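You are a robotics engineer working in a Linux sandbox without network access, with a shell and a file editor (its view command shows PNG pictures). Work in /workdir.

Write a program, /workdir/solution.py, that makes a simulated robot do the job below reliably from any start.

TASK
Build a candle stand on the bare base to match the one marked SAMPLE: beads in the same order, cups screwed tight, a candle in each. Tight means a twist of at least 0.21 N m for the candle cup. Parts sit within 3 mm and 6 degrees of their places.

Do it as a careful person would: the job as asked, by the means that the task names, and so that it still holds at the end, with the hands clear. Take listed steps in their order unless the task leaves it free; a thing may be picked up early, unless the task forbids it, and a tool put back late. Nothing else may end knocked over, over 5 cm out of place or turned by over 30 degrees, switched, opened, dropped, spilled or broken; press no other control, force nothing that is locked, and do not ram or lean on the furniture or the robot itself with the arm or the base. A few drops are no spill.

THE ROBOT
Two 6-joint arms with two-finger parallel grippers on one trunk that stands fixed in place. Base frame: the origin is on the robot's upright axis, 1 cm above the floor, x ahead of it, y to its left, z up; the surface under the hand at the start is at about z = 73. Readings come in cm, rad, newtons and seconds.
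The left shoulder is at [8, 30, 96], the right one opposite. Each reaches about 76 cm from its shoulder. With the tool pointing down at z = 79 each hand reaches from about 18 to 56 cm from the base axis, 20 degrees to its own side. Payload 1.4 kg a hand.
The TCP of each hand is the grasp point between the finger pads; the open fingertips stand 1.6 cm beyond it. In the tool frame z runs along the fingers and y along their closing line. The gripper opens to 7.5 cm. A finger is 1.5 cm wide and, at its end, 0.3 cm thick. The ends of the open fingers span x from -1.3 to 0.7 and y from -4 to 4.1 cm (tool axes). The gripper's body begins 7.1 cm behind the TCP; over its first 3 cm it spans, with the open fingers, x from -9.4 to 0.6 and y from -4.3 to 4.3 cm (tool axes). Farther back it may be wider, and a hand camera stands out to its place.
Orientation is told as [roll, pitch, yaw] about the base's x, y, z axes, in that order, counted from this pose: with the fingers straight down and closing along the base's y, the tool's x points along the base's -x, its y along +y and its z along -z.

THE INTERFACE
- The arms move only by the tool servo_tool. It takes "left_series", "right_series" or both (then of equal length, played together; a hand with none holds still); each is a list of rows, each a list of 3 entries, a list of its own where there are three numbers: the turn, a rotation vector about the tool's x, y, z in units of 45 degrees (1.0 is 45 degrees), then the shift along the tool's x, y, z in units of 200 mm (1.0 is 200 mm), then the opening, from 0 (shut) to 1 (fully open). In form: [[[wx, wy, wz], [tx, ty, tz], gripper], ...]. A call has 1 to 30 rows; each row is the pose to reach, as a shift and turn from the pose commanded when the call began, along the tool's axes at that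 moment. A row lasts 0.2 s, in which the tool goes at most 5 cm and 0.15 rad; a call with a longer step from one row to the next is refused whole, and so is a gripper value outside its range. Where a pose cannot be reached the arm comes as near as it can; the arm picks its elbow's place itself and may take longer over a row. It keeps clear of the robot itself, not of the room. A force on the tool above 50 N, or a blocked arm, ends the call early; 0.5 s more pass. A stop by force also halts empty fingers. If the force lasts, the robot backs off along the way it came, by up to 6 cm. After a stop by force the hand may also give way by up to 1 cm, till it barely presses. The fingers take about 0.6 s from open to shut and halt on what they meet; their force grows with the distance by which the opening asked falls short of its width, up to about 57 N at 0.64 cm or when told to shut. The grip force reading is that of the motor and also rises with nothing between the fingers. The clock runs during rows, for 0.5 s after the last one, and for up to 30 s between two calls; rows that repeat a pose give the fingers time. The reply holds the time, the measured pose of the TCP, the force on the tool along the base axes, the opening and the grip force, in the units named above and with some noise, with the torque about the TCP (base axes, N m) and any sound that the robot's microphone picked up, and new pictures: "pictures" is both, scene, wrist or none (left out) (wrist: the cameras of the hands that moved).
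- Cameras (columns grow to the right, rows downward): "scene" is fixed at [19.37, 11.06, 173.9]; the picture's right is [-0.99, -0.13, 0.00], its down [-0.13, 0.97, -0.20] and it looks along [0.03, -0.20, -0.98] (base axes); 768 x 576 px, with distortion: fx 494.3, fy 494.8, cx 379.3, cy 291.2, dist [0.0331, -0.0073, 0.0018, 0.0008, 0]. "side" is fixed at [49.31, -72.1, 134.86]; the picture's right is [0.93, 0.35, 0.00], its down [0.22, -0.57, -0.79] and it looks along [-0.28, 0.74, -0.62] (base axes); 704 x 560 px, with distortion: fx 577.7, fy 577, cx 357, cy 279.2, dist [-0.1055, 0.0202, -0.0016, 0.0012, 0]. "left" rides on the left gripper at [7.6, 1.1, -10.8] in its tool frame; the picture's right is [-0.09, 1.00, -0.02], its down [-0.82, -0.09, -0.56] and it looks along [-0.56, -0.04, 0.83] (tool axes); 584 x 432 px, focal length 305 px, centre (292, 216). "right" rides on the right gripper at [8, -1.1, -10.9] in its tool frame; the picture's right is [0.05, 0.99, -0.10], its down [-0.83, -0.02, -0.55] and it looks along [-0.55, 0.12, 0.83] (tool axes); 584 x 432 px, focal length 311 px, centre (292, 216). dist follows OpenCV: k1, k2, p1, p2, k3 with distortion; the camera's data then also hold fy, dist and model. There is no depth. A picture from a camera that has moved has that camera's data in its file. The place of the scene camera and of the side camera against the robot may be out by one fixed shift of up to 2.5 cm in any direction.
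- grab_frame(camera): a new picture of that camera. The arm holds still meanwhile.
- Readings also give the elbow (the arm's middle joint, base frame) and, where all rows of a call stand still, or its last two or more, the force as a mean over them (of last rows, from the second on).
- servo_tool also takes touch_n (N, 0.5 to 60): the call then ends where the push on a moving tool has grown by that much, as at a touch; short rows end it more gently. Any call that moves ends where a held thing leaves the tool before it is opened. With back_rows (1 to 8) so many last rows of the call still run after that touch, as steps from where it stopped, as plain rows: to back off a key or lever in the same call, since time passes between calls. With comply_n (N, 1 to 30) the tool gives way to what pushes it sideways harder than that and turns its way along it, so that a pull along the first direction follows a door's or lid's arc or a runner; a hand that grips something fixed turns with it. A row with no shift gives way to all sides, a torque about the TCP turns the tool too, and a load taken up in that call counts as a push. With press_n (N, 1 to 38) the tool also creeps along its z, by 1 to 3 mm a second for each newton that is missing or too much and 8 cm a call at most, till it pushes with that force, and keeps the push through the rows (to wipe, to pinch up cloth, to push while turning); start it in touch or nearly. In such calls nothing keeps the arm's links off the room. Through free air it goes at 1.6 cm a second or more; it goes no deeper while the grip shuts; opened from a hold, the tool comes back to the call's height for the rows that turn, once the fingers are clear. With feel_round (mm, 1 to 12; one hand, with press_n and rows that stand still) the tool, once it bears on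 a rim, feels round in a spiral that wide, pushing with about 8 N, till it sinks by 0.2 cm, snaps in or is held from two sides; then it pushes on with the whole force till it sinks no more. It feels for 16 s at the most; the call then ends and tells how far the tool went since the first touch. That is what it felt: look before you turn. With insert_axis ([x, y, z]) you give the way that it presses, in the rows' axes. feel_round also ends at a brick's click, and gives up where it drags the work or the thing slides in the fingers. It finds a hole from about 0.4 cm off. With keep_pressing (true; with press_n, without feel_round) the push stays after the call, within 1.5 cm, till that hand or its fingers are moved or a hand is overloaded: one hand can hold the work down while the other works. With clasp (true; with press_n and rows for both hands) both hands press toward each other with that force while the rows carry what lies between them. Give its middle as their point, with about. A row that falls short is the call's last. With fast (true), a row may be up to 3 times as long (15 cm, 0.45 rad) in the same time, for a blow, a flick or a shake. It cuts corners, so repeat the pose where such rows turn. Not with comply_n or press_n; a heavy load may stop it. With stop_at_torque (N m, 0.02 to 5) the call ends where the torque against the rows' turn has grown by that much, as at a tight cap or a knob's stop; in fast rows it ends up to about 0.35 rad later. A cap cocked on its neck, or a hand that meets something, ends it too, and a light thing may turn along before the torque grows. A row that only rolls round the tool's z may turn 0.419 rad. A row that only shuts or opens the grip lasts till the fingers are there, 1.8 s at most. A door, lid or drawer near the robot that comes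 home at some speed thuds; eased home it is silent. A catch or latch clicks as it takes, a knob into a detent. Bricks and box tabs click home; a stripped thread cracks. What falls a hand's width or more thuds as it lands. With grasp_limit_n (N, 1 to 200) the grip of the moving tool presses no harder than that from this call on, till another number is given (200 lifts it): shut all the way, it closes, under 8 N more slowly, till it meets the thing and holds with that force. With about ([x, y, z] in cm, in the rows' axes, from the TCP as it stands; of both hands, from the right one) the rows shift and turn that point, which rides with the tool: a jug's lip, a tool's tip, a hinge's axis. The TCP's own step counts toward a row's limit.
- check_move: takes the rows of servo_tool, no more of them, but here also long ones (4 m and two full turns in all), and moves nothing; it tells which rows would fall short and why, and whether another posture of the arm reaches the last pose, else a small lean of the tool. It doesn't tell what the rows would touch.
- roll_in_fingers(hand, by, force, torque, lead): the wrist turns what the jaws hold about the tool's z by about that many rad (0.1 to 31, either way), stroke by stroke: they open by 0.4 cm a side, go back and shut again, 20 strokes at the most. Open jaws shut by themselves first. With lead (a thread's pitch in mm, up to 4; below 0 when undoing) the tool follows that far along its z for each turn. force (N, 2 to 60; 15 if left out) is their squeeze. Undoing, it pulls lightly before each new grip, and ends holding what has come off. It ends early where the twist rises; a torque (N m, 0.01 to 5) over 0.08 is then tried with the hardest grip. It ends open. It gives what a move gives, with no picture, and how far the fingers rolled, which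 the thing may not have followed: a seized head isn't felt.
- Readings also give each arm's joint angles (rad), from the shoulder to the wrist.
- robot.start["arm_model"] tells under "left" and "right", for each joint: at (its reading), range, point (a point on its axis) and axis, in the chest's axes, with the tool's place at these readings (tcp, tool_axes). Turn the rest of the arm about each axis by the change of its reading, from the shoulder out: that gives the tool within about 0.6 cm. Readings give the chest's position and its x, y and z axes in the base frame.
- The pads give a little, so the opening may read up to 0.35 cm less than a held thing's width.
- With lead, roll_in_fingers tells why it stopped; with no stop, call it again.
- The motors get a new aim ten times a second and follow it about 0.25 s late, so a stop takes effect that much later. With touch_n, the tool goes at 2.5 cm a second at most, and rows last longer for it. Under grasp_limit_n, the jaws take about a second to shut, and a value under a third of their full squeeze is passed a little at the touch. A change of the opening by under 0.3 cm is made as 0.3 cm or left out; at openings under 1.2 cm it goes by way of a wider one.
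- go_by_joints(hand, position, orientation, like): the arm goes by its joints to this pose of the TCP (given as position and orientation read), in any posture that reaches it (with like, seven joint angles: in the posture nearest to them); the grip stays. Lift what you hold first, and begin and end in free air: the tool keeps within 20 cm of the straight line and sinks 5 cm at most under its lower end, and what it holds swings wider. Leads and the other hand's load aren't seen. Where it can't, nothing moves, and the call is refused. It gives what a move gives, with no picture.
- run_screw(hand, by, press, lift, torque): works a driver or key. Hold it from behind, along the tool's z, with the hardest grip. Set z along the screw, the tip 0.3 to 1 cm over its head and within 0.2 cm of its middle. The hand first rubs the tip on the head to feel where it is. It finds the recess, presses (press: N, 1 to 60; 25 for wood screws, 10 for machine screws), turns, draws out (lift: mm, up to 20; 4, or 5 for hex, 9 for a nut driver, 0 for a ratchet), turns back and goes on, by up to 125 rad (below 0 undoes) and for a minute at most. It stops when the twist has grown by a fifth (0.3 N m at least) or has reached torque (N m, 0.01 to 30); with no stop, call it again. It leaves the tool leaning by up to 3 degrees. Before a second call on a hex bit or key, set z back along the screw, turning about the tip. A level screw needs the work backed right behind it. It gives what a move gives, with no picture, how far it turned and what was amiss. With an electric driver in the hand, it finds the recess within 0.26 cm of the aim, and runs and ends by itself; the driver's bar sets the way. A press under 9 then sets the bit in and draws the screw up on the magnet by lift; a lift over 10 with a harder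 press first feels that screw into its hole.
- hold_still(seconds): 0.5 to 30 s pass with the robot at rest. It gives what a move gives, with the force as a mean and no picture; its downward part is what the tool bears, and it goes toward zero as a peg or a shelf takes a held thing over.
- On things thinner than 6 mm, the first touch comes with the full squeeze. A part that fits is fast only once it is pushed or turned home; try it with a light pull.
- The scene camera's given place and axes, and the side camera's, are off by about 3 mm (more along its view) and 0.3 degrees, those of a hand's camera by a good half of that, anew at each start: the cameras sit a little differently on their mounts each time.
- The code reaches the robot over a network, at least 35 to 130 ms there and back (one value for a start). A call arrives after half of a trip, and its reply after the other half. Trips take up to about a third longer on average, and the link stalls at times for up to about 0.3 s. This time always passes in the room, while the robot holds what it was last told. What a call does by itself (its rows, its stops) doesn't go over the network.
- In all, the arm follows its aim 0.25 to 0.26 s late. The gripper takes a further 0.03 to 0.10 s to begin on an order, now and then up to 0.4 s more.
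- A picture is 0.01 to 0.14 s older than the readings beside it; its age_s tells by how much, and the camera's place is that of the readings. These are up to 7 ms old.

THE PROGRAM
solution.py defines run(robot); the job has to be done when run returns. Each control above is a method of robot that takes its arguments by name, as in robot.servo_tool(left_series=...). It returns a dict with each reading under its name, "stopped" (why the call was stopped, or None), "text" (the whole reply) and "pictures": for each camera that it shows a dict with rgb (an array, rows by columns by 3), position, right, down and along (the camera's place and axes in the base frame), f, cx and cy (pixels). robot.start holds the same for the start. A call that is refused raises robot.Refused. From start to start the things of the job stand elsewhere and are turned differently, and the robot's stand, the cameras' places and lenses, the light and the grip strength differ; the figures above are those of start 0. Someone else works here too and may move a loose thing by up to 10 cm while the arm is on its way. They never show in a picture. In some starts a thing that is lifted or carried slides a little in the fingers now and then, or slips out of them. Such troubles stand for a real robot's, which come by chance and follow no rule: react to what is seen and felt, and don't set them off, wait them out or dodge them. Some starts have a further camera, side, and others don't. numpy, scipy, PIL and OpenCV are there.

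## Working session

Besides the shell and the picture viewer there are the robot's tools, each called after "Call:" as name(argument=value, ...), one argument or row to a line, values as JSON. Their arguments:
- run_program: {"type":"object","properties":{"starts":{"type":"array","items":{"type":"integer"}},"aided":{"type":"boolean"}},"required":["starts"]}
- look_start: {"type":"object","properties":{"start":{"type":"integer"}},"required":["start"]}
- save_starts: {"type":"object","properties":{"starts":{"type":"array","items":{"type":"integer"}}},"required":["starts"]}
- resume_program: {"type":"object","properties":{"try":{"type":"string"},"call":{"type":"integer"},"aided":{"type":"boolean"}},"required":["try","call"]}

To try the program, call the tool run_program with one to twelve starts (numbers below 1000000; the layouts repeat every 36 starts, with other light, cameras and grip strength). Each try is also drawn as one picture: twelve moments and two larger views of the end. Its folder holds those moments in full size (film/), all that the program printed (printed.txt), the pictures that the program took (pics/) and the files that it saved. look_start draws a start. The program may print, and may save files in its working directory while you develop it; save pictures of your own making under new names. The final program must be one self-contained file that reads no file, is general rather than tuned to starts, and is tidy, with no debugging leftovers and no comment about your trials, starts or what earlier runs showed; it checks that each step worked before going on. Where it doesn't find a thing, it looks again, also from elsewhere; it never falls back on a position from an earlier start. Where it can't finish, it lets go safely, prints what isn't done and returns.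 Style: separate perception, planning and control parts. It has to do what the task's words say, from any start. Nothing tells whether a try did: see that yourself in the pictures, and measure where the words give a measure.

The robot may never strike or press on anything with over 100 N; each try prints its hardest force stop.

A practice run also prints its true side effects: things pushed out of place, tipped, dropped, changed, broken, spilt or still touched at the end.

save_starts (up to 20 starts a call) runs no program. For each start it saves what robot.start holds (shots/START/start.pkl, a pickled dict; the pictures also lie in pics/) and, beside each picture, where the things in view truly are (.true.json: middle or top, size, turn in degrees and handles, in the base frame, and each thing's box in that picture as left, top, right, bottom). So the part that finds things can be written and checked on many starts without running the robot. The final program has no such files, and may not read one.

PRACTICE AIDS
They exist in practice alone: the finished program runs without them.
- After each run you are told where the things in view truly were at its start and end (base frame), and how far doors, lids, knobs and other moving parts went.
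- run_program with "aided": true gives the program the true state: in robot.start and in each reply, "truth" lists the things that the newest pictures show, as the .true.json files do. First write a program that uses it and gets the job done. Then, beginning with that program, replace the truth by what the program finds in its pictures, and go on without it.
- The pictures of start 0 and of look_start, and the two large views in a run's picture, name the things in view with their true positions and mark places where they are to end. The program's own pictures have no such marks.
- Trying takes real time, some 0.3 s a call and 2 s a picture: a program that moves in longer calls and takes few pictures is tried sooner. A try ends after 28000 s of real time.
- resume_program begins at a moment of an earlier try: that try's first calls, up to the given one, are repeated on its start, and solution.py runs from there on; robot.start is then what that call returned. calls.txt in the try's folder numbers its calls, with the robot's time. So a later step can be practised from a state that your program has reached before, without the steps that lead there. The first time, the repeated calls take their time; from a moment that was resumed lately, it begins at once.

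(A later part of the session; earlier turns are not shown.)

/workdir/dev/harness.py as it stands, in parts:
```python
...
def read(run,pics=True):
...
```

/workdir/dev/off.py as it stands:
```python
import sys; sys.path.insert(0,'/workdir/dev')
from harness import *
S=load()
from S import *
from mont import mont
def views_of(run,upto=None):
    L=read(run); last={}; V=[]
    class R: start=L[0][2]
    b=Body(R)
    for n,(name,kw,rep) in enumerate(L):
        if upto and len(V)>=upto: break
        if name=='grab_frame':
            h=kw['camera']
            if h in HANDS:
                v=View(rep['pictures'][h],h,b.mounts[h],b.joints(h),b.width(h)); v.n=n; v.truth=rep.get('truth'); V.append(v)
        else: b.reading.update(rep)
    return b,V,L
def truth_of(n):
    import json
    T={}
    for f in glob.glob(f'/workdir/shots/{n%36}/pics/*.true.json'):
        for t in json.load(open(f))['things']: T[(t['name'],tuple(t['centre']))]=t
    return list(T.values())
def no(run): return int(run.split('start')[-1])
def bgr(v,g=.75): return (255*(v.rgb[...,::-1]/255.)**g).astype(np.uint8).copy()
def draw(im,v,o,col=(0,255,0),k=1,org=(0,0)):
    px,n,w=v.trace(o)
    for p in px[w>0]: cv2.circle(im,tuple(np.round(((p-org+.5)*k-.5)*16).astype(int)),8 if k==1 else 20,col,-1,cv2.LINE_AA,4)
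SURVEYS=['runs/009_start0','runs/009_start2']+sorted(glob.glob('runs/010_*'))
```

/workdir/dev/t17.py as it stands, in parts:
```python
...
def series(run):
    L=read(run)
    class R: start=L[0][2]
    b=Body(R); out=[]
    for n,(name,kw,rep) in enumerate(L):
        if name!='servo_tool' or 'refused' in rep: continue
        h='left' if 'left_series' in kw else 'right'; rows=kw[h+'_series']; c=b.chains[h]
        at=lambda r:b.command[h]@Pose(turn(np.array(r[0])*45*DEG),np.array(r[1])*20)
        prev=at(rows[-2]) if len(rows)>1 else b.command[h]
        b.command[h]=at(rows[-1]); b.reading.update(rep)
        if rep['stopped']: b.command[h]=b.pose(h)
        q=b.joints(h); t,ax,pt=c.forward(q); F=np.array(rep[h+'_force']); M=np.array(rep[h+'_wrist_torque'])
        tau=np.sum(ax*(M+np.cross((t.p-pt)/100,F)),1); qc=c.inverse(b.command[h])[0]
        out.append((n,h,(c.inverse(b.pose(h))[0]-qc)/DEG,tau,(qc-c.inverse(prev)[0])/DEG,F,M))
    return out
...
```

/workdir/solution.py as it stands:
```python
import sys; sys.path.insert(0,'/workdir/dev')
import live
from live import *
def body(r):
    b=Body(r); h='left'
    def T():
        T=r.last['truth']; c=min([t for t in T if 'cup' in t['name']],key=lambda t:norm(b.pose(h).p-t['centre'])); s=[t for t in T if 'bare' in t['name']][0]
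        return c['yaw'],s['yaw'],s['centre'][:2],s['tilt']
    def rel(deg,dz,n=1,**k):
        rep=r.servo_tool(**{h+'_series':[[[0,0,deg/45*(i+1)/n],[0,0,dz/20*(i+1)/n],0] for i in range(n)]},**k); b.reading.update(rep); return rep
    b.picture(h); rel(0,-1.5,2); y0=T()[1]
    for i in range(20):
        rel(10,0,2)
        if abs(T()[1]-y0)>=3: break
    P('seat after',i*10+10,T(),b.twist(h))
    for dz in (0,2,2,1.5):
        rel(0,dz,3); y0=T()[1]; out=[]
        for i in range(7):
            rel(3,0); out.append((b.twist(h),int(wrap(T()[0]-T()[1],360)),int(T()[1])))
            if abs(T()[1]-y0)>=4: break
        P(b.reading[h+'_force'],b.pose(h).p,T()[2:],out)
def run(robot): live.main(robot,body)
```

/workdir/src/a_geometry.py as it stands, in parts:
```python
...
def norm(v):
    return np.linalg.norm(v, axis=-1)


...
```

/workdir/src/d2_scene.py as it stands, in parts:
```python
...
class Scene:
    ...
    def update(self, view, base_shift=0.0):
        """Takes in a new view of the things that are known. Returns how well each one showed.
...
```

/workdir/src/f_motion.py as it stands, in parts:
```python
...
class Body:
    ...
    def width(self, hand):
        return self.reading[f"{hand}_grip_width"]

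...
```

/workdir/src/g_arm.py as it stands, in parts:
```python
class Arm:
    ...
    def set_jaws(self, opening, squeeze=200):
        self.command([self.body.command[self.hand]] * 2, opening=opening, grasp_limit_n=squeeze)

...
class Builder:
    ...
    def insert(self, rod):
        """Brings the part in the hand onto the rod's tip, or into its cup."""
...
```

```bash
cd /workdir && cat runs/015_*/out.txt | cut -c1-300; grep -B14 -A12 'peck cup' runs/014_start48/out.txt | tail -27 | cut -c1-150 | grep -v settle; python3 dev/ov.py z 014_start48:$(grep -B30 -A12 'peck cup' runs/014_start48/out.txt | grep -o 'look #[0-9]*' | tail -3 | cut -d'#' -f2 | paste -sd,)
```

```text
Traceback (most recent call last):
  File "/workdir/dev/live.py", line 22, in main
    try: (body or S.run)(r)
         ~~~~~~~~~~~~~~~^^^
  File "solution.py", line 5, in body
    b=Body(r); h='left'
  File "built.py", line 1273, in __init__
    self.mounts = {hand: self.pose(hand).inverse() @ camera_pose(robot.start["pictures"][hand])
                                                                 ~~~~~~~~~~~~~~~~~~~~~~~^^^^^^
KeyError: 'left'

END calls 0 t 432 real 0
   look #289 base None n 5 play [-0.08 -0.06 -0.02] tb 73.82 sc 0.998 pea[ 45 -19] 0.30
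  width 3.67 of 3.74
   look #291 base None n 3 play [-0.06 -0.04 -0.03] tb 73.80 sc 0.998 pea[ 45 -19] 0.22
  held [-0.2  -0.03  2.04] 0.43
   look #293 base 0.62 n 2 play [-0.01 -0.03 -0.02] tb 73.80 sc 0.998
   look #297 base 0.66 n 2 play [ 0.01 -0.01  0.01] tb 73.79 sc 0.998
   poised [-0.04  0.   -0.39]
   look #299 base 0.66 n 2 play [ 0.01 -0.03  0.02] tb 73.79 sc 0.998
  peck cup [-0.01 -0.01  0.39] [-0.   -0.03  0.38]
  screw 0.05606745742459257 100 -100 0.40442434768424107
   cup #301 step -19 [0.18 0.04 0.4 ] [3.3, -0.8, 7.6] [0.0, -0.04, 0.09] T 81.6 -51.0 1 [43.6, 36.3] -101.0
   cup #302 step -40 [ 0.22 -0.01  0.39] [-1.7, -0.9, 6.7] [-0.08, 0.01, 0.07] T 81.6 -71.0 1 [43.6, 36.3] -101.0
   cup #303 step -60 [0.28 0.07 0.42] [-4.3, 1.2, 5.4] [-0.14, 0.02, -0.01] T 81.6 -92.0 1 [43.6, 36.3] -101.0
   cup #304 step -80 [0.51 0.13 0.42] [1.6, -0.8, 6.0] [-0.15, 0.02, 0.07] T 81.6 -111.0 1 [43.6, 36.3] -101.0
   cup #305 step -100 [0.69 0.11 0.45] [-0.7, -0.4, 7.8] [-0.13, 0.05, 0.1] T 81.6 -132.0 1 [43.6, 36.3] -101.0
   look #309 base 0.54 n 1 play [ 0.01 -0.    0.02] tb 73.78 sc 0.998
   cup #311 back 100 [-0.09  0.01 -0.04] [1.6, -0.1, 0.3] [0.08, -0.09, -0.04] T 77.0 132.0 51 [43.5, 36.3] -101.0
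   cup #312 step 81 [-0.05 -0.01 -0.13] [-8.9, -1.7, 4.9] [0.05, -0.18, 0.1] T 77.0 132.0 51 [43.5, 36.3] -101.0
   cup #313 step 62 [-0.02 -0.12 -0.12] [5.6, 0.0, 4.1] [0.02, -0.06, 0.21] T 77.0 132.0 51 [43.5, 36.3] -101.0
   cup #314 step 41 [ 0.   -0.14 -0.17] [2.8, -0.6, 5.4] [0.08, 0.1, 0.09] T 77.0 132.0 51 [43.5, 36.3] -101.0
   cup #315 step 22 [ 0.05 -0.18 -0.15] [-4.2, -0.7, 3.6] [0.11, 0.05, 0.16] T 77.0 132.0 51 [43.5, 36.3] -101.0
```

View /workdir/view/a.png

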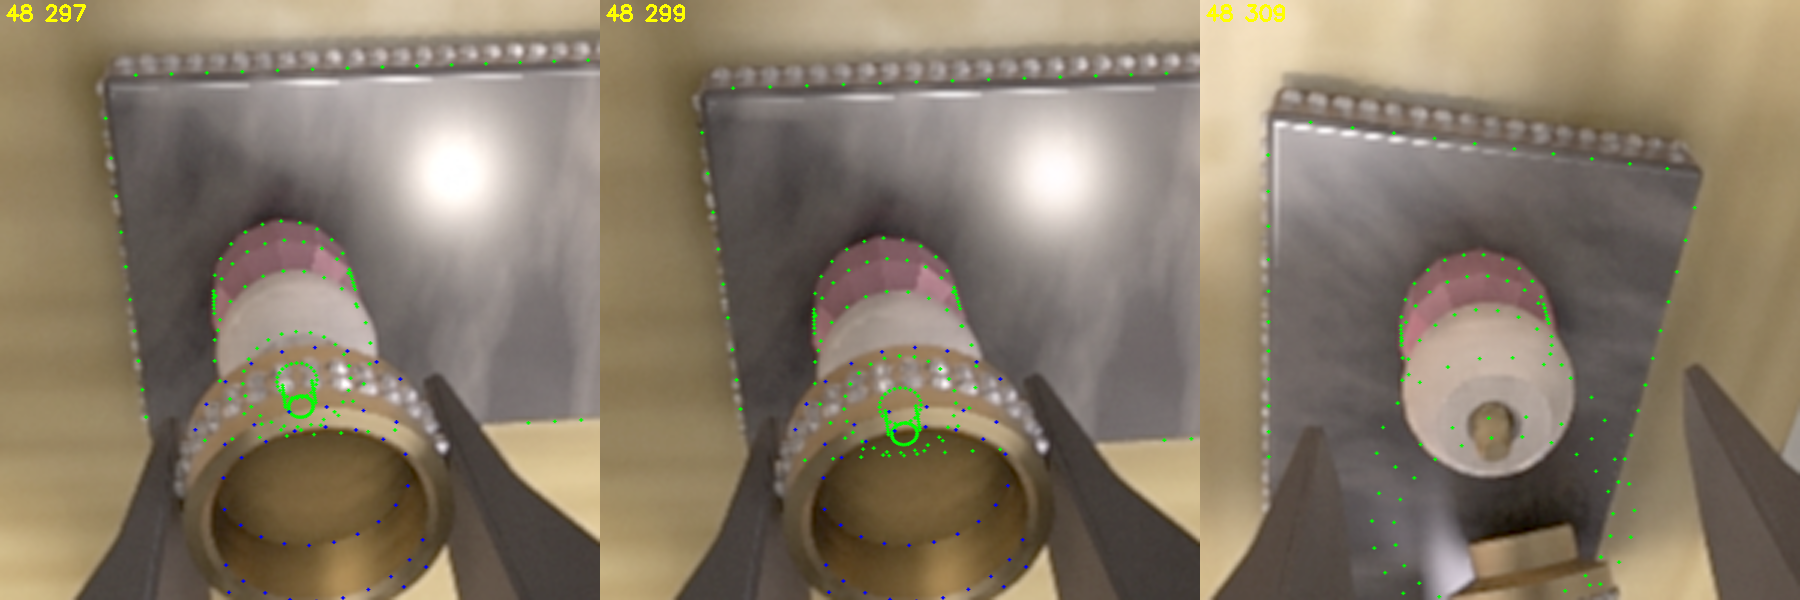

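```bash
cd /workdir && sed -i "s|    b=Body(r); h='left'|    h='left'; r.start={**r.start,'pictures':{k:r.grab_frame(camera=k)['pictures'][k] for k in('right','left')}}; b=Body(r)|" solution.py && python3 dev/ov.py z 014_start48:289,291,293; python3 - <<'E'
import sys; sys.path.insert(0,'/workdir/dev')
from harness import *
L=read('runs/014_start48'); last={}
for n in range(286,302):
    last.update(L[n][2]); p=np.array(last.get('left_position',[0,0,0])); c=min([t for t in last['truth'] if 'cup' in t['name']],key=lambda t:np.linalg.norm(p-t['centre'])); print(n,L[n][0][:5],c['centre'],c['tilt'],c['centre']-p,end=' | ')
E
```

```text
286 servo [41.4, -10.0, 74.9] 0 [ 0.68  0.51 -1.07] | 287 servo [41.4, -10.0, 74.9] 0 [ 0.42  0.7  -1.59] | 288 servo [41.4, -10.0, 74.9] 0 [ 0.56  0.66 -1.54] | 289 grab_ [41.4, -10.0, 74.9] 0 [ 0.56  0.66 -1.54] | 290 servo [41.3, -9.9, 75.3] 0 [ 0.55  0.57 -0.67] | 291 grab_ [41.3, -9.9, 75.3] 0 [ 0.55  0.57 -0.67] | 292 servo [41.5, 28.1, 84.4] 1 [-0.08 -0.07 -0.47] | 293 grab_ [41.5, 28.1, 84.4] 1 [-0.08 -0.07 -0.47] | 294 servo [41.6, 28.2, 82.2] 0 [-0.09 -0.05 -0.42] | 295 servo [41.6, 28.0, 82.4] 0 [-0.11 -0.09 -0.43] | 296 servo [41.8, 28.0, 82.3] 0 [-0.07 -0.09 -0.45] | 297 grab_ [41.8, 28.0, 82.3] 0 [-0.07 -0.09 -0.45] | 298 servo [41.7, 28.0, 81.6] 0 [-0.14 -0.09 -0.36] | 299 grab_ [41.7, 28.0, 81.6] 0 [-0.14 -0.09 -0.36] | 300 servo [41.7, 28.0, 81.6] 0 [-0.14 -0.09 -0.37] | 301 servo [41.9, 28.3, 81.6] 1 [-0.23  0.09 -0.4 ] | 
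```

Call:
resume_program(
  try="runs/014_start41",
  call=253,
  aided=true,
)

```text
start 41: the program ran to its end; ended at 454 s after 27 calls; force stops 0; side effects: cs cup2 is still touched; picture: runs/016_start41/film.png
truly, at the start (base frame, cm): bare stand base middle [61.9, 1.3, 78.6], turned -75.0 degrees; crystal bead middle [59.6, 20.6, 74.4], turned -150.0 degrees; pearl bead middle [35.0, -8.3, 74.4], turned -19.0 degrees; wax candle middle [39.9, -14.5, 76.5], turned 5.0 degrees; metal bead middle [35.2, 25.2, 74.4], turned 180.0 degrees; pearl bead middle [55.9, 36.8, 74.4], turned -34.0 degrees; crystal bead middle [50.1, -19.2, 74.4], turned 153.0 degrees; metal bead middle [39.6, -29.8, 74.4], turned -78.0 degrees; wax candle middle [67.7, -12.2, 76.5], turned -97.0 degrees; crystal bead middle [47.5, -13.7, 74.4], turned -11.0 degrees; pearl bead middle [33.0, 18.8, 74.4], turned 152.0 degrees; wax candle middle [42.9, -0.3, 76.5], turned 33.0 degrees; candle cup middle [34.1, 6.6, 74.6], turned -102.0 degrees; candle cup middle [47.1, 20.4, 74.6], turned -102.0 degrees; candle cup middle [43.9, 14.7, 74.6], turned -1.0 degrees; earring box middle [43.3, 50.4, 74.2], turned -46.0 degrees
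truly, at the end (base frame, cm): bare stand base middle [39.6, 30.0, 78.6], turned -50.0 degrees; crystal bead middle [34.4, 36.3, 76.0], turned 70.0 degrees; pearl bead middle [35.0, -8.3, 74.4], turned -19.0 degrees; wax candle middle [39.9, -14.5, 76.5], turned 5.0 degrees; metal bead middle [35.2, 25.2, 74.4], turned 180.0 degrees; pearl bead middle [55.9, 36.8, 74.4], turned -34.0 degrees; crystal bead middle [50.1, -19.2, 74.4], turned 153.0 degrees; metal bead middle [39.6, -29.8, 74.4], turned -78.0 degrees; wax candle middle [67.7, -12.2, 76.5], turned -97.0 degrees; crystal bead middle [47.5, -13.7, 74.4], turned -11.0 degrees; pearl bead middle [34.4, 36.3, 78.1], turned -156.0 degrees; wax candle middle [42.9, -0.3, 76.5], turned 33.0 degrees; candle cup middle [38.3, -1.3, 74.6], turned -102.0 degrees; candle cup middle [46.6, 19.0, 74.6], turned -99.0 degrees; candle cup middle [34.3, 36.3, 80.3], turned 177.0 degrees; earring box middle [43.3, 50.4, 74.2], turned -46.0 degrees
```

```bash
cd /workdir && cat runs/016_*/out.txt | cut -c1-300
```

```text
seat after 50 (-145.0, -32.0, [41.5, 32.3], 0) 0.15
[-2.4, -1.4, 5.8] [34.46 36.56 80.77] ([41.0, 31.6], 0) [(0.33, -113, -35), (0.15, -113, -38)]
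[-2.6, -0.3, 20.3] [34.39 36.5  80.66] ([40.5, 31.1], 0) [(0.3, -115, -38), (0.33, -116, -40), (0.35, -116, -42)]
[-3.5, 1.1, 29.5] [34.17 36.43 80.37] ([40.1, 30.6], 0) [(0.42, -119, -42), (0.44, -122, -42), (0.63, -124, -42), (0.63, -126, -43), (0.53, -128, -44), (0.39, -129, -46)]
[-0.2, 1.1, 39.6] [33.89 36.23 80.14] ([39.6, 30.0], 0) [(0.61, -131, -46), (0.66, -133, -47), (0.54, -133, -50)]
END calls 27 t 454 real 51
```

View /workdir/view/a.png

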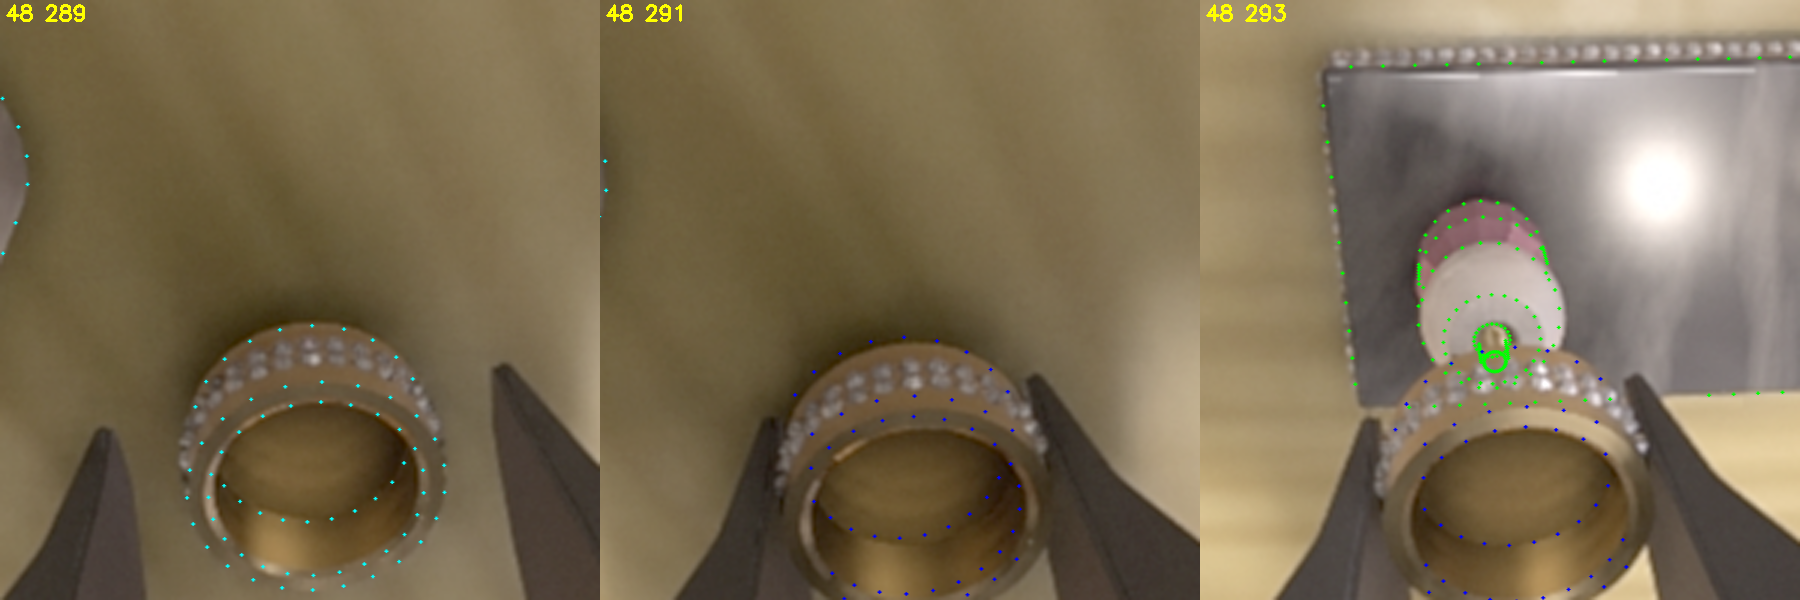

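```bash
cd /workdir && cat > dev/t19.py <<'E'
import sys; sys.path.insert(0,'/workdir/dev')
from harness import *
for run in sys.argv[1:]:
    L=read(run); last={}; print(run[-2:],end=' ')
    for n,(name,kw,rep) in enumerate(L):
        if name=='servo_tool' and kw.get('grasp_limit_n',200)<40:
            h='left' if 'left_series' in kw else 'right'
            def g(l):
                p=np.array(l[h+'_position']); c=min(l['truth'],key=lambda t:np.linalg.norm(p-t['centre'])); return c,p
            (c0,p0),(c1,p1)=g(last),g(rep)
            if last[h+'_grip_width']-rep[h+'_grip_width']>.3: print(c0['name'].replace('candle cup','CUP')[:3],'%.1f/%.2f/%d'%(c1['centre'][2]-c0['centre'][2],p1[2]-p0[2],c1['tilt']),end='  ')
        last.update(rep)
    print()
E
python3 dev/t19.py runs/013_start41 runs/014_*
```

```text
41 cry 0.0/-0.18/0  cry 0.0/-0.23/0  pea 0.0/-0.10/0  cry 0.0/-0.25/0  cry 0.0/-0.12/0  pea 0.0/-0.11/0  met 0.0/-0.11/0  pea 0.0/-0.10/0  cry 0.0/-0.18/0  cry 0.0/-0.28/0  met 0.0/-0.14/0  met 0.0/-0.12/0  CUP 0.0/-0.14/0  
t0 cry 0.0/-0.06/0  pea 0.0/-0.25/0  CUP 0.0/-0.14/0  wax 0.0/-0.08/1  cry 0.0/-0.23/0  pea 0.0/-0.16/0  CUP 0.0/-0.13/0  CUP 0.0/-0.46/0  wax 0.0/-0.37/1  
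41 cry 0.0/-0.01/0  cry 0.0/-0.21/0  pea 0.0/-0.16/0  CUP 0.0/-0.20/0  
44 cry 0.0/-0.04/0  pea 0.0/-0.15/0  CUP 0.0/-0.09/0  wax 0.0/-0.30/0  wax 0.0/-0.34/0  
48 cry 0.0/-0.21/0  pea 0.0/-0.24/0  CUP 0.0/-0.18/0  wax 0.0/-0.48/0  cry 0.0/-0.20/0  cry 0.0/0.02/0  pea 0.0/-0.40/0  CUP 0.4/-0.47/0  wax 0.0/-0.28/0  wax 0.0/-0.29/0  
```

```bash
cd /workdir && ls && wc -l src/*.py dev/*.py && cat src/a_geometry.py src/b_shapes.py
```

```text
dev
pics
runs
shots
solution.py
src
start0
view
   163 src/a_geometry.py
   152 src/b_shapes.py
   189 src/c_pictures.py
   121 src/d1_calibration.py
   320 src/d2_scene.py
   294 src/e_planning.py
    58 src/f_motion.py
   292 src/g_arm.py
   112 src/h_job.py
    45 dev/cal0.py
     6 dev/ed.py
    15 dev/fr0.py
    52 dev/harness.py
    33 dev/lib0.py
    54 dev/lib1.py
    24 dev/live.py
    17 dev/mont.py
    16 dev/moves.py
    29 dev/off.py
    27 dev/ov.py
    20 dev/ov0.py
    14 dev/plan_view.py
    60 dev/pnp0.py
    18 dev/prof.py
     3 dev/stub.py
    14 dev/summ.py
    29 dev/t1.py
    16 dev/t10.py
    30 dev/t11.py
    17 dev/t12.py
    23 dev/t13.py
    18 dev/t14.py
    18 dev/t15.py
    38 dev/t16.py
    27 dev/t17.py
     6 dev/t18.py
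    13 dev/t19.py
     9 dev/t2.py
    12 dev/t3.py
    14 dev/t4.py
    14 dev/t5.py
    30 dev/t6.py
    16 dev/t7.py
    32 dev/t8.py
    21 dev/t9.py
  2531 total
"""Builds a candle stand like the sample: threads the beads, screws on the cups, sets the candles.

The file has four parts: geometry, perception, planning and control. Lengths are in cm and
angles in radians, in the robot's base frame unless a name says otherwise.
"""
import functools
import itertools
from dataclasses import dataclass, field

import cv2
import numpy as np
from scipy import ndimage
from scipy.cluster.hierarchy import fclusterdata
from scipy.spatial.distance import cdist
from scipy.spatial.transform import Rotation

# ======================================================================================
# Geometry
# ======================================================================================

HANDS = ("left", "right")
UP = np.array([0.0, 0.0, 1.0])
TOOL_DOWN = np.diag([-1.0, 1.0, -1.0])
JOINTS = [0, 1, 3, 4, 5, 6]  # the readings hold an unused third joint
FULL_OPENING = 7.5
DEG = np.pi / 180


def norm(v):
    return np.linalg.norm(v, axis=-1)


def unit(v):
    v = np.asarray(v, float)
    return v / np.maximum(norm(v), 1e-12)[..., None]


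def turn(vector):
    """Rotation matrix of a rotation vector."""
    return cv2.Rodrigues(np.asarray(vector, float))[0]


def turn_vector(matrix):
    return Rotation.from_matrix(matrix).as_rotvec()


def wrap(angle, period=2 * np.pi):
    return (angle + period / 2) % period - period / 2


def heading(angle):
    """Level unit vector(s) at that angle from the base's x."""
    return np.stack([np.cos(angle), np.sin(angle), np.zeros_like(angle)], axis=-1)


def bearing(v):
    return np.arctan2(v[..., 1], v[..., 0])


def angle_about(axis, a, b):
    """Angle that turns a to b about the axis."""
    return np.arctan2(axis @ np.cross(a, b), a @ b - (a @ axis) * (b @ axis))


def attitude(yaw, lean=0.0, toward=None):
    """Tool axes with the fingers down at that yaw, then leant to point toward a bearing."""
    toward = yaw if toward is None else toward
    return turn(lean * heading(toward - np.pi / 2)) @ turn(yaw * UP) @ TOOL_DOWN


@dataclass
class Pose:
    """A frame: its axes are the columns of R, its origin is p."""
    R: np.ndarray
    p: np.ndarray

    def __matmul__(self, other):
        return Pose(self.R @ other.R, self.R @ other.p + self.p)

    def inverse(self):
        return Pose(self.R.T, -self.R.T @ self.p)

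    def to_world(self, points):
        return np.asarray(points) @ self.R.T + self.p

    def to_local(self, points):
        return (np.asarray(points) - self.p) @ self.R

    def shifted(self, shift):
        return Pose(self.R, self.p + shift)

    def toward(self, other, share):
        step = turn(share * turn_vector(other.R @ self.R.T))
        return Pose(step @ self.R, self.p + share * (other.p - self.p))

    def gap(self, other):
        """Distance and angle to another pose."""
        return norm(other.p - self.p), norm(turn_vector(other.R @ self.R.T))


class Chain:
    """Kinematics of one arm: a swivel, three pitch joints, a side joint and a roll."""

    LINK_MASSES = (1.4, 1.0, 0.45, 0.4, 0.6)  # kg, rough: only used to shape the sag

    def __init__(self, model, chest):
        self.at = np.array(model["at"])[JOINTS]
        self.limits = np.array(model["range"])[JOINTS]
        self.axes = unit(np.array(model["axis"])[JOINTS]) @ chest.R.T
        self.points = chest.to_world(np.array(model["point"])[JOINTS])
        axes = Rotation.from_matrix(np.array(model["tool_axes"]).T).as_matrix()
        self.tool = chest @ Pose(axes, np.array(model["tcp"]))
        self.shoulder = np.r_[self.points[0, :2], chest.p[2]]
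        self.outward = np.cross(self.axes[1], UP)
        wrist = self.points[5] + self.axes[5] * (self.axes[5] @ (self.points[4] - self.points[5]))
        self.wrist_in_tool = self.tool.to_local(wrist)
        corners = np.array([*self.points[1:4], wrist]) - self.shoulder
        flat = corners @ UP + 1j * (corners @ self.outward)  # the arm's plane as complex numbers
        self.root, self.links = flat[0], np.diff(flat)

    def forward(self, q):
        """The tool's pose, and each joint's axis and a point on it."""
        moved = Pose(np.eye(3), np.zeros(3))
        axes, points = np.empty((6, 3)), np.empty((6, 3))
        for k in range(6):
            axes[k], points[k] = moved.R @ self.axes[k], moved.to_world(self.points[k])
            step = turn(self.axes[k] * (q[k] - self.at[k]))
            moved = moved @ Pose(step, self.points[k] - step @ self.points[k])
        return moved @ self.tool, axes, points

    def gravity_torques(self, q):
        tool, axes, points = self.forward(q)
        centres = np.array([(points[1] + points[2]) / 2, (points[2] + points[3]) / 2,
                            points[4], points[5], points[5] + 5 * tool.R[:, 2]])
        weights = -0.0981 * np.outer(self.LINK_MASSES, UP)
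        moments = np.cross(centres[None] - points[:, None], weights[None])
        return np.triu(np.einsum("jlk,jk->jl", moments, axes), -1).sum(axis=1)

    def inverse(self, pose):
        """Joint angles for a pose with the elbow up, and the reach that is left over."""
        wrist = pose.to_world(self.wrist_in_tool) - self.shoulder
        outward = unit(wrist * [1, 1, 0])
        last = pose.R[:, 2] @ UP + 1j * (pose.R[:, 2] @ outward)
        last *= abs(self.links[2]) / max(abs(last), 1e-9)
        span = wrist @ UP + 1j * (wrist @ outward) - last - self.root
        upper, fore = abs(self.links[0]), abs(self.links[1])
        cosine = (upper ** 2 + abs(span) ** 2 - fore ** 2) / (2 * upper * abs(span))
        first = upper * span / abs(span) * np.exp(-1j * np.arccos(np.clip(cosine, -1, 1)))
        pitches = np.angle(np.array([first, span - first, last]) / self.links)
        swivel = angle_about(self.axes[0], self.outward, outward)
        carried = turn(swivel * self.axes[0]) @ turn(pitches[2] * self.axes[1])
        rest = carried.T @ pose.R @ self.tool.R.T
        side = angle_about(self.axes[4], self.axes[5], rest @ self.axes[5])
        rest = turn(-side * self.axes[4]) @ rest
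        roll = angle_about(self.axes[5], self.axes[4], rest @ self.axes[4])
        change = np.r_[swivel, np.diff(pitches, prepend=0.0), side, roll]
        middle = self.limits.mean(axis=1)
        return middle + wrap(self.at + change - middle), upper + fore - abs(span)

    def reaches(self, pose, slack=0.5, margin=0.04):
        q, left_over = self.inverse(pose)
        inside = np.all(q > self.limits[:, 0] + margin) and np.all(q < self.limits[:, 1] - margin)
        return bool(inside and left_over > slack)
@dataclass
class Outline:
    """Points on the edges that a thing shows, the edges' directions, and their weights."""
    points: np.ndarray
    tangents: np.ndarray
    weights: np.ndarray

    @staticmethod
    def join(outlines):
        return Outline(np.concatenate([o.points for o in outlines], axis=-2),
                       np.concatenate([o.tangents for o in outlines], axis=-2),
                       np.concatenate([o.weights for o in outlines], axis=-1))

    def placed(self, pose, scale=1.0):
        return Outline(pose.to_world(scale * self.points), self.tangents @ pose.R.T, self.weights)


@dataclass(frozen=True)
class Turned:
    """A round shape, standing on the origin, at its nominal size.

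    A ring is (radius, height, weight, slopes of the two faces that meet in it); a slope is the
    elevation of the face's normal in degrees. A wall is (radius, bottom, top, weight), a ball is
    (radius, weight) and a hollow is (radius, height of its floor, weight).
    """
    radius: float
    height: float
    rings: tuple
    wall: tuple = None
    ball: tuple = None
    hollow: tuple = None

    def outline(self, eye, count=24):
        """The edges seen from an eye point (or an array of them) in the shape's own frame."""
        eye = np.asarray(eye)[..., None, :]
        angles = np.arange(count) * 2 * np.pi / count
        pieces = [self._ring(eye, angles, *ring) for ring in self.rings]
        if self.wall:
            pieces += [self._wall(eye, count // 4, side) for side in (-1, 1)]
        if self.ball:
            pieces.append(self._horizon(eye, angles))
        if self.hollow:
            pieces.append(self._floor(eye, angles))
        return Outline.join(pieces)

    @staticmethod
    def _ring(eye, angles, radius, height, weight, slopes):
        outward = heading(angles)
        points = radius * outward + height * UP + 0 * eye
        sight = unit(eye - points)
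        facing = np.max([np.sum(sight * (np.cos(s * DEG) * outward + np.sin(s * DEG) * UP), -1)
                         for s in slopes], axis=0)
        return Outline(points, np.cross(UP, outward) + 0 * eye, weight * (facing > 0) / len(angles))

    def _wall(self, eye, count, side):
        radius, bottom, top, weight = self.wall
        away = np.maximum(norm(eye[..., :2]), radius)
        outward = heading(bearing(eye) + side * np.arccos(radius / away))
        points = radius * outward + np.outer(np.linspace(bottom, top, 2 * count + 1)[1::2], UP)
        seen = np.minimum(2 * (away - radius) / norm(eye - points), 1)
        return Outline(points, UP + 0 * points, weight * seen / (2 * count))

    def _floor(self, eye, angles):
        radius, floor, weight = self.hollow
        ring = self._ring(eye, angles, radius, floor, weight, (90,))
        at_rim = ring.points + (eye - ring.points) * (self.height - floor) / np.maximum(eye[..., 2:] - floor, 0.1)
        return Outline(ring.points, ring.tangents, ring.weights * (norm(at_rim[..., :2]) < 0.92 * radius))

    def _horizon(self, eye, angles):
        radius, weight = self.ball
        sight = eye - self.height / 2 * UP
        sine = radius / norm(sight)[..., None]
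        first = unit(np.cross(sight, [0.6, 0.8, 0.0]))
        outward = np.cos(angles)[:, None] * first + np.sin(angles)[:, None] * np.cross(unit(sight), first)
        points = radius * (sine * unit(sight) + np.sqrt(1 - sine ** 2) * outward)
        seen = np.abs(points[..., 2]) < self.height / 2
        return Outline(points + self.height / 2 * UP, np.cross(unit(sight), outward),
                       weight * seen / len(angles))


ROUND_BEAD = Turned(1.395, 2.12, ball=(1.385, 1.3),
                    rings=((0.34, 2.08, 1.0, (90,)), (0.915, 2.08, 0.7, (90, 50))))
CUT_BEAD = Turned(1.395, 2.12, wall=(1.365, 0.6, 1.52, 0.2),
                  rings=((0.33, 2.07, 1.0, (90,)), (0.845, 2.07, 0.5, (90, 40)),
                         (1.365, 1.52, 1.0, (40, 0)), (1.365, 0.6, 0.7, (0, -40))))
CUP = Turned(1.875, 2.6, hollow=(1.53, 1.3, 0.8),
             rings=((1.53, 2.6, 1.0, (90,)), (1.83, 2.6, 1.0, (90, 0)), (1.78, 0.95, 0.8, (0,))))
CANDLE = Turned(1.445, 6.0, wall=(1.445, 0.0, 6.0, 0.8),
                rings=((1.445, 6.0, 1.2, (90, 0)), (1.445, 0.0, 0.6, (0, -90))))
SHAPES = {"crystal": CUT_BEAD, "pearl": ROUND_BEAD, "metal": ROUND_BEAD, "cup": CUP, "candle": CANDLE}
BEAD_TINTS = {"crystal": (0.54, 0.0), "pearl": (0.13, 0.15), "metal": (0.31, 0.56)}  # log r/g, log g/b

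PLATE = np.array([11.54, 3.84, 1.6])  # half the length, half the width, the thickness
ROD_FEET = np.array([[-8.46, 0.0, 0.0], [0.0, 0.0, 0.0], [8.46, 0.0, 0.0]])
ROD_BEADS = (2, 4, 2)
ROD_RADIUS = 0.25
ROD_TIPS = PLATE[2] + ROUND_BEAD.height * np.array(ROD_BEADS) + 0.79
CUP_FLOOR = 1.43


def seat_of(rod, level):
    """Where the foot of a rod's part number `level` belongs, in the stand's frame."""
    beads = min(level, ROD_BEADS[rod])
    return ROD_FEET[rod] + (PLATE[2] + ROUND_BEAD.height * beads + CUP_FLOOR * (level > beads)) * UP


def mouth_of(rod, level):
    """Where that part's foot goes in: at the rod's tip, or at the cup's rim."""
    if level > ROD_BEADS[rod]:
        return seat_of(rod, ROD_BEADS[rod]) + CUP.height * UP
    return ROD_FEET[rod] + ROD_TIPS[rod] * UP


def plate_outline():
    corners = PLATE * [[1, 1, 1], [-1, 1, 1], [-1, -1, 1], [1, -1, 1]]
    sides = []
    for start, end in zip(corners, np.roll(corners, -1, axis=0)):
        points = np.linspace(start, end, int(norm(end - start) / 0.6))[1:-1]
        sides.append(Outline(points, unit(end - start) + 0 * points, np.full(len(points), 0.03)))
    return Outline.join(sides)


def rod_outline(rod, eye, beads=0):
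    """The edges of what stands out of a rod above that many beads."""
    bottom, tip = seat_of(rod, beads)[2], ROD_TIPS[rod]
    shape = Turned(ROD_RADIUS, tip, rings=((0.8 * ROD_RADIUS, tip, 0.3, (90, 0)),),
                   wall=(ROD_RADIUS, bottom, tip, 0.15 * (tip - bottom)))
    return shape.outline(eye - ROD_FEET[rod], 40).placed(Pose(np.eye(3), ROD_FEET[rod]))


def unhidden(points, eye, discs):
    """Which points the eye sees past level discs (x, y, z, radius)."""
    rise = discs[:, 2] - points[:, 2:]
    crossing = points[:, None] + (eye - points)[:, None] * (rise / np.maximum(eye[2] - points[:, 2:], 0.1))[..., None]
    return ~np.any((rise > 0.15) & (norm(crossing[..., :2] - discs[:, :2]) < discs[:, 3]), axis=1)


def stand_outline(stacks, eye):
    """The edges of a stand that has these kinds of parts on its rods."""
    pieces, discs = [plate_outline()], []
    for rod, stack in enumerate(stacks):
        if "cup" not in stack:
            pieces.append(rod_outline(rod, eye, len(stack)))
        for level, kind in enumerate(stack):
            seat, shape = seat_of(rod, level), SHAPES[kind]
            edges = shape.outline(eye - seat).placed(Pose(np.eye(3), seat))
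            pieces.append(Outline(edges.points, edges.tangents, 0.4 * edges.weights))
            discs += [np.r_[seat + share * shape.height * UP, 0.9 * shape.radius]
                      for share in ((0.3, 0.5, 0.7) if kind in BEAD_TINTS else (0.2, 0.4, 0.6, 0.8, 1.0))]
    whole = Outline.join(pieces)
    shown = (whole.weights > 0) & unhidden(whole.points, eye, np.reshape(discs, (-1, 4)))
    return Outline(whole.points[shown], whole.tangents[shown], whole.weights[shown])
```

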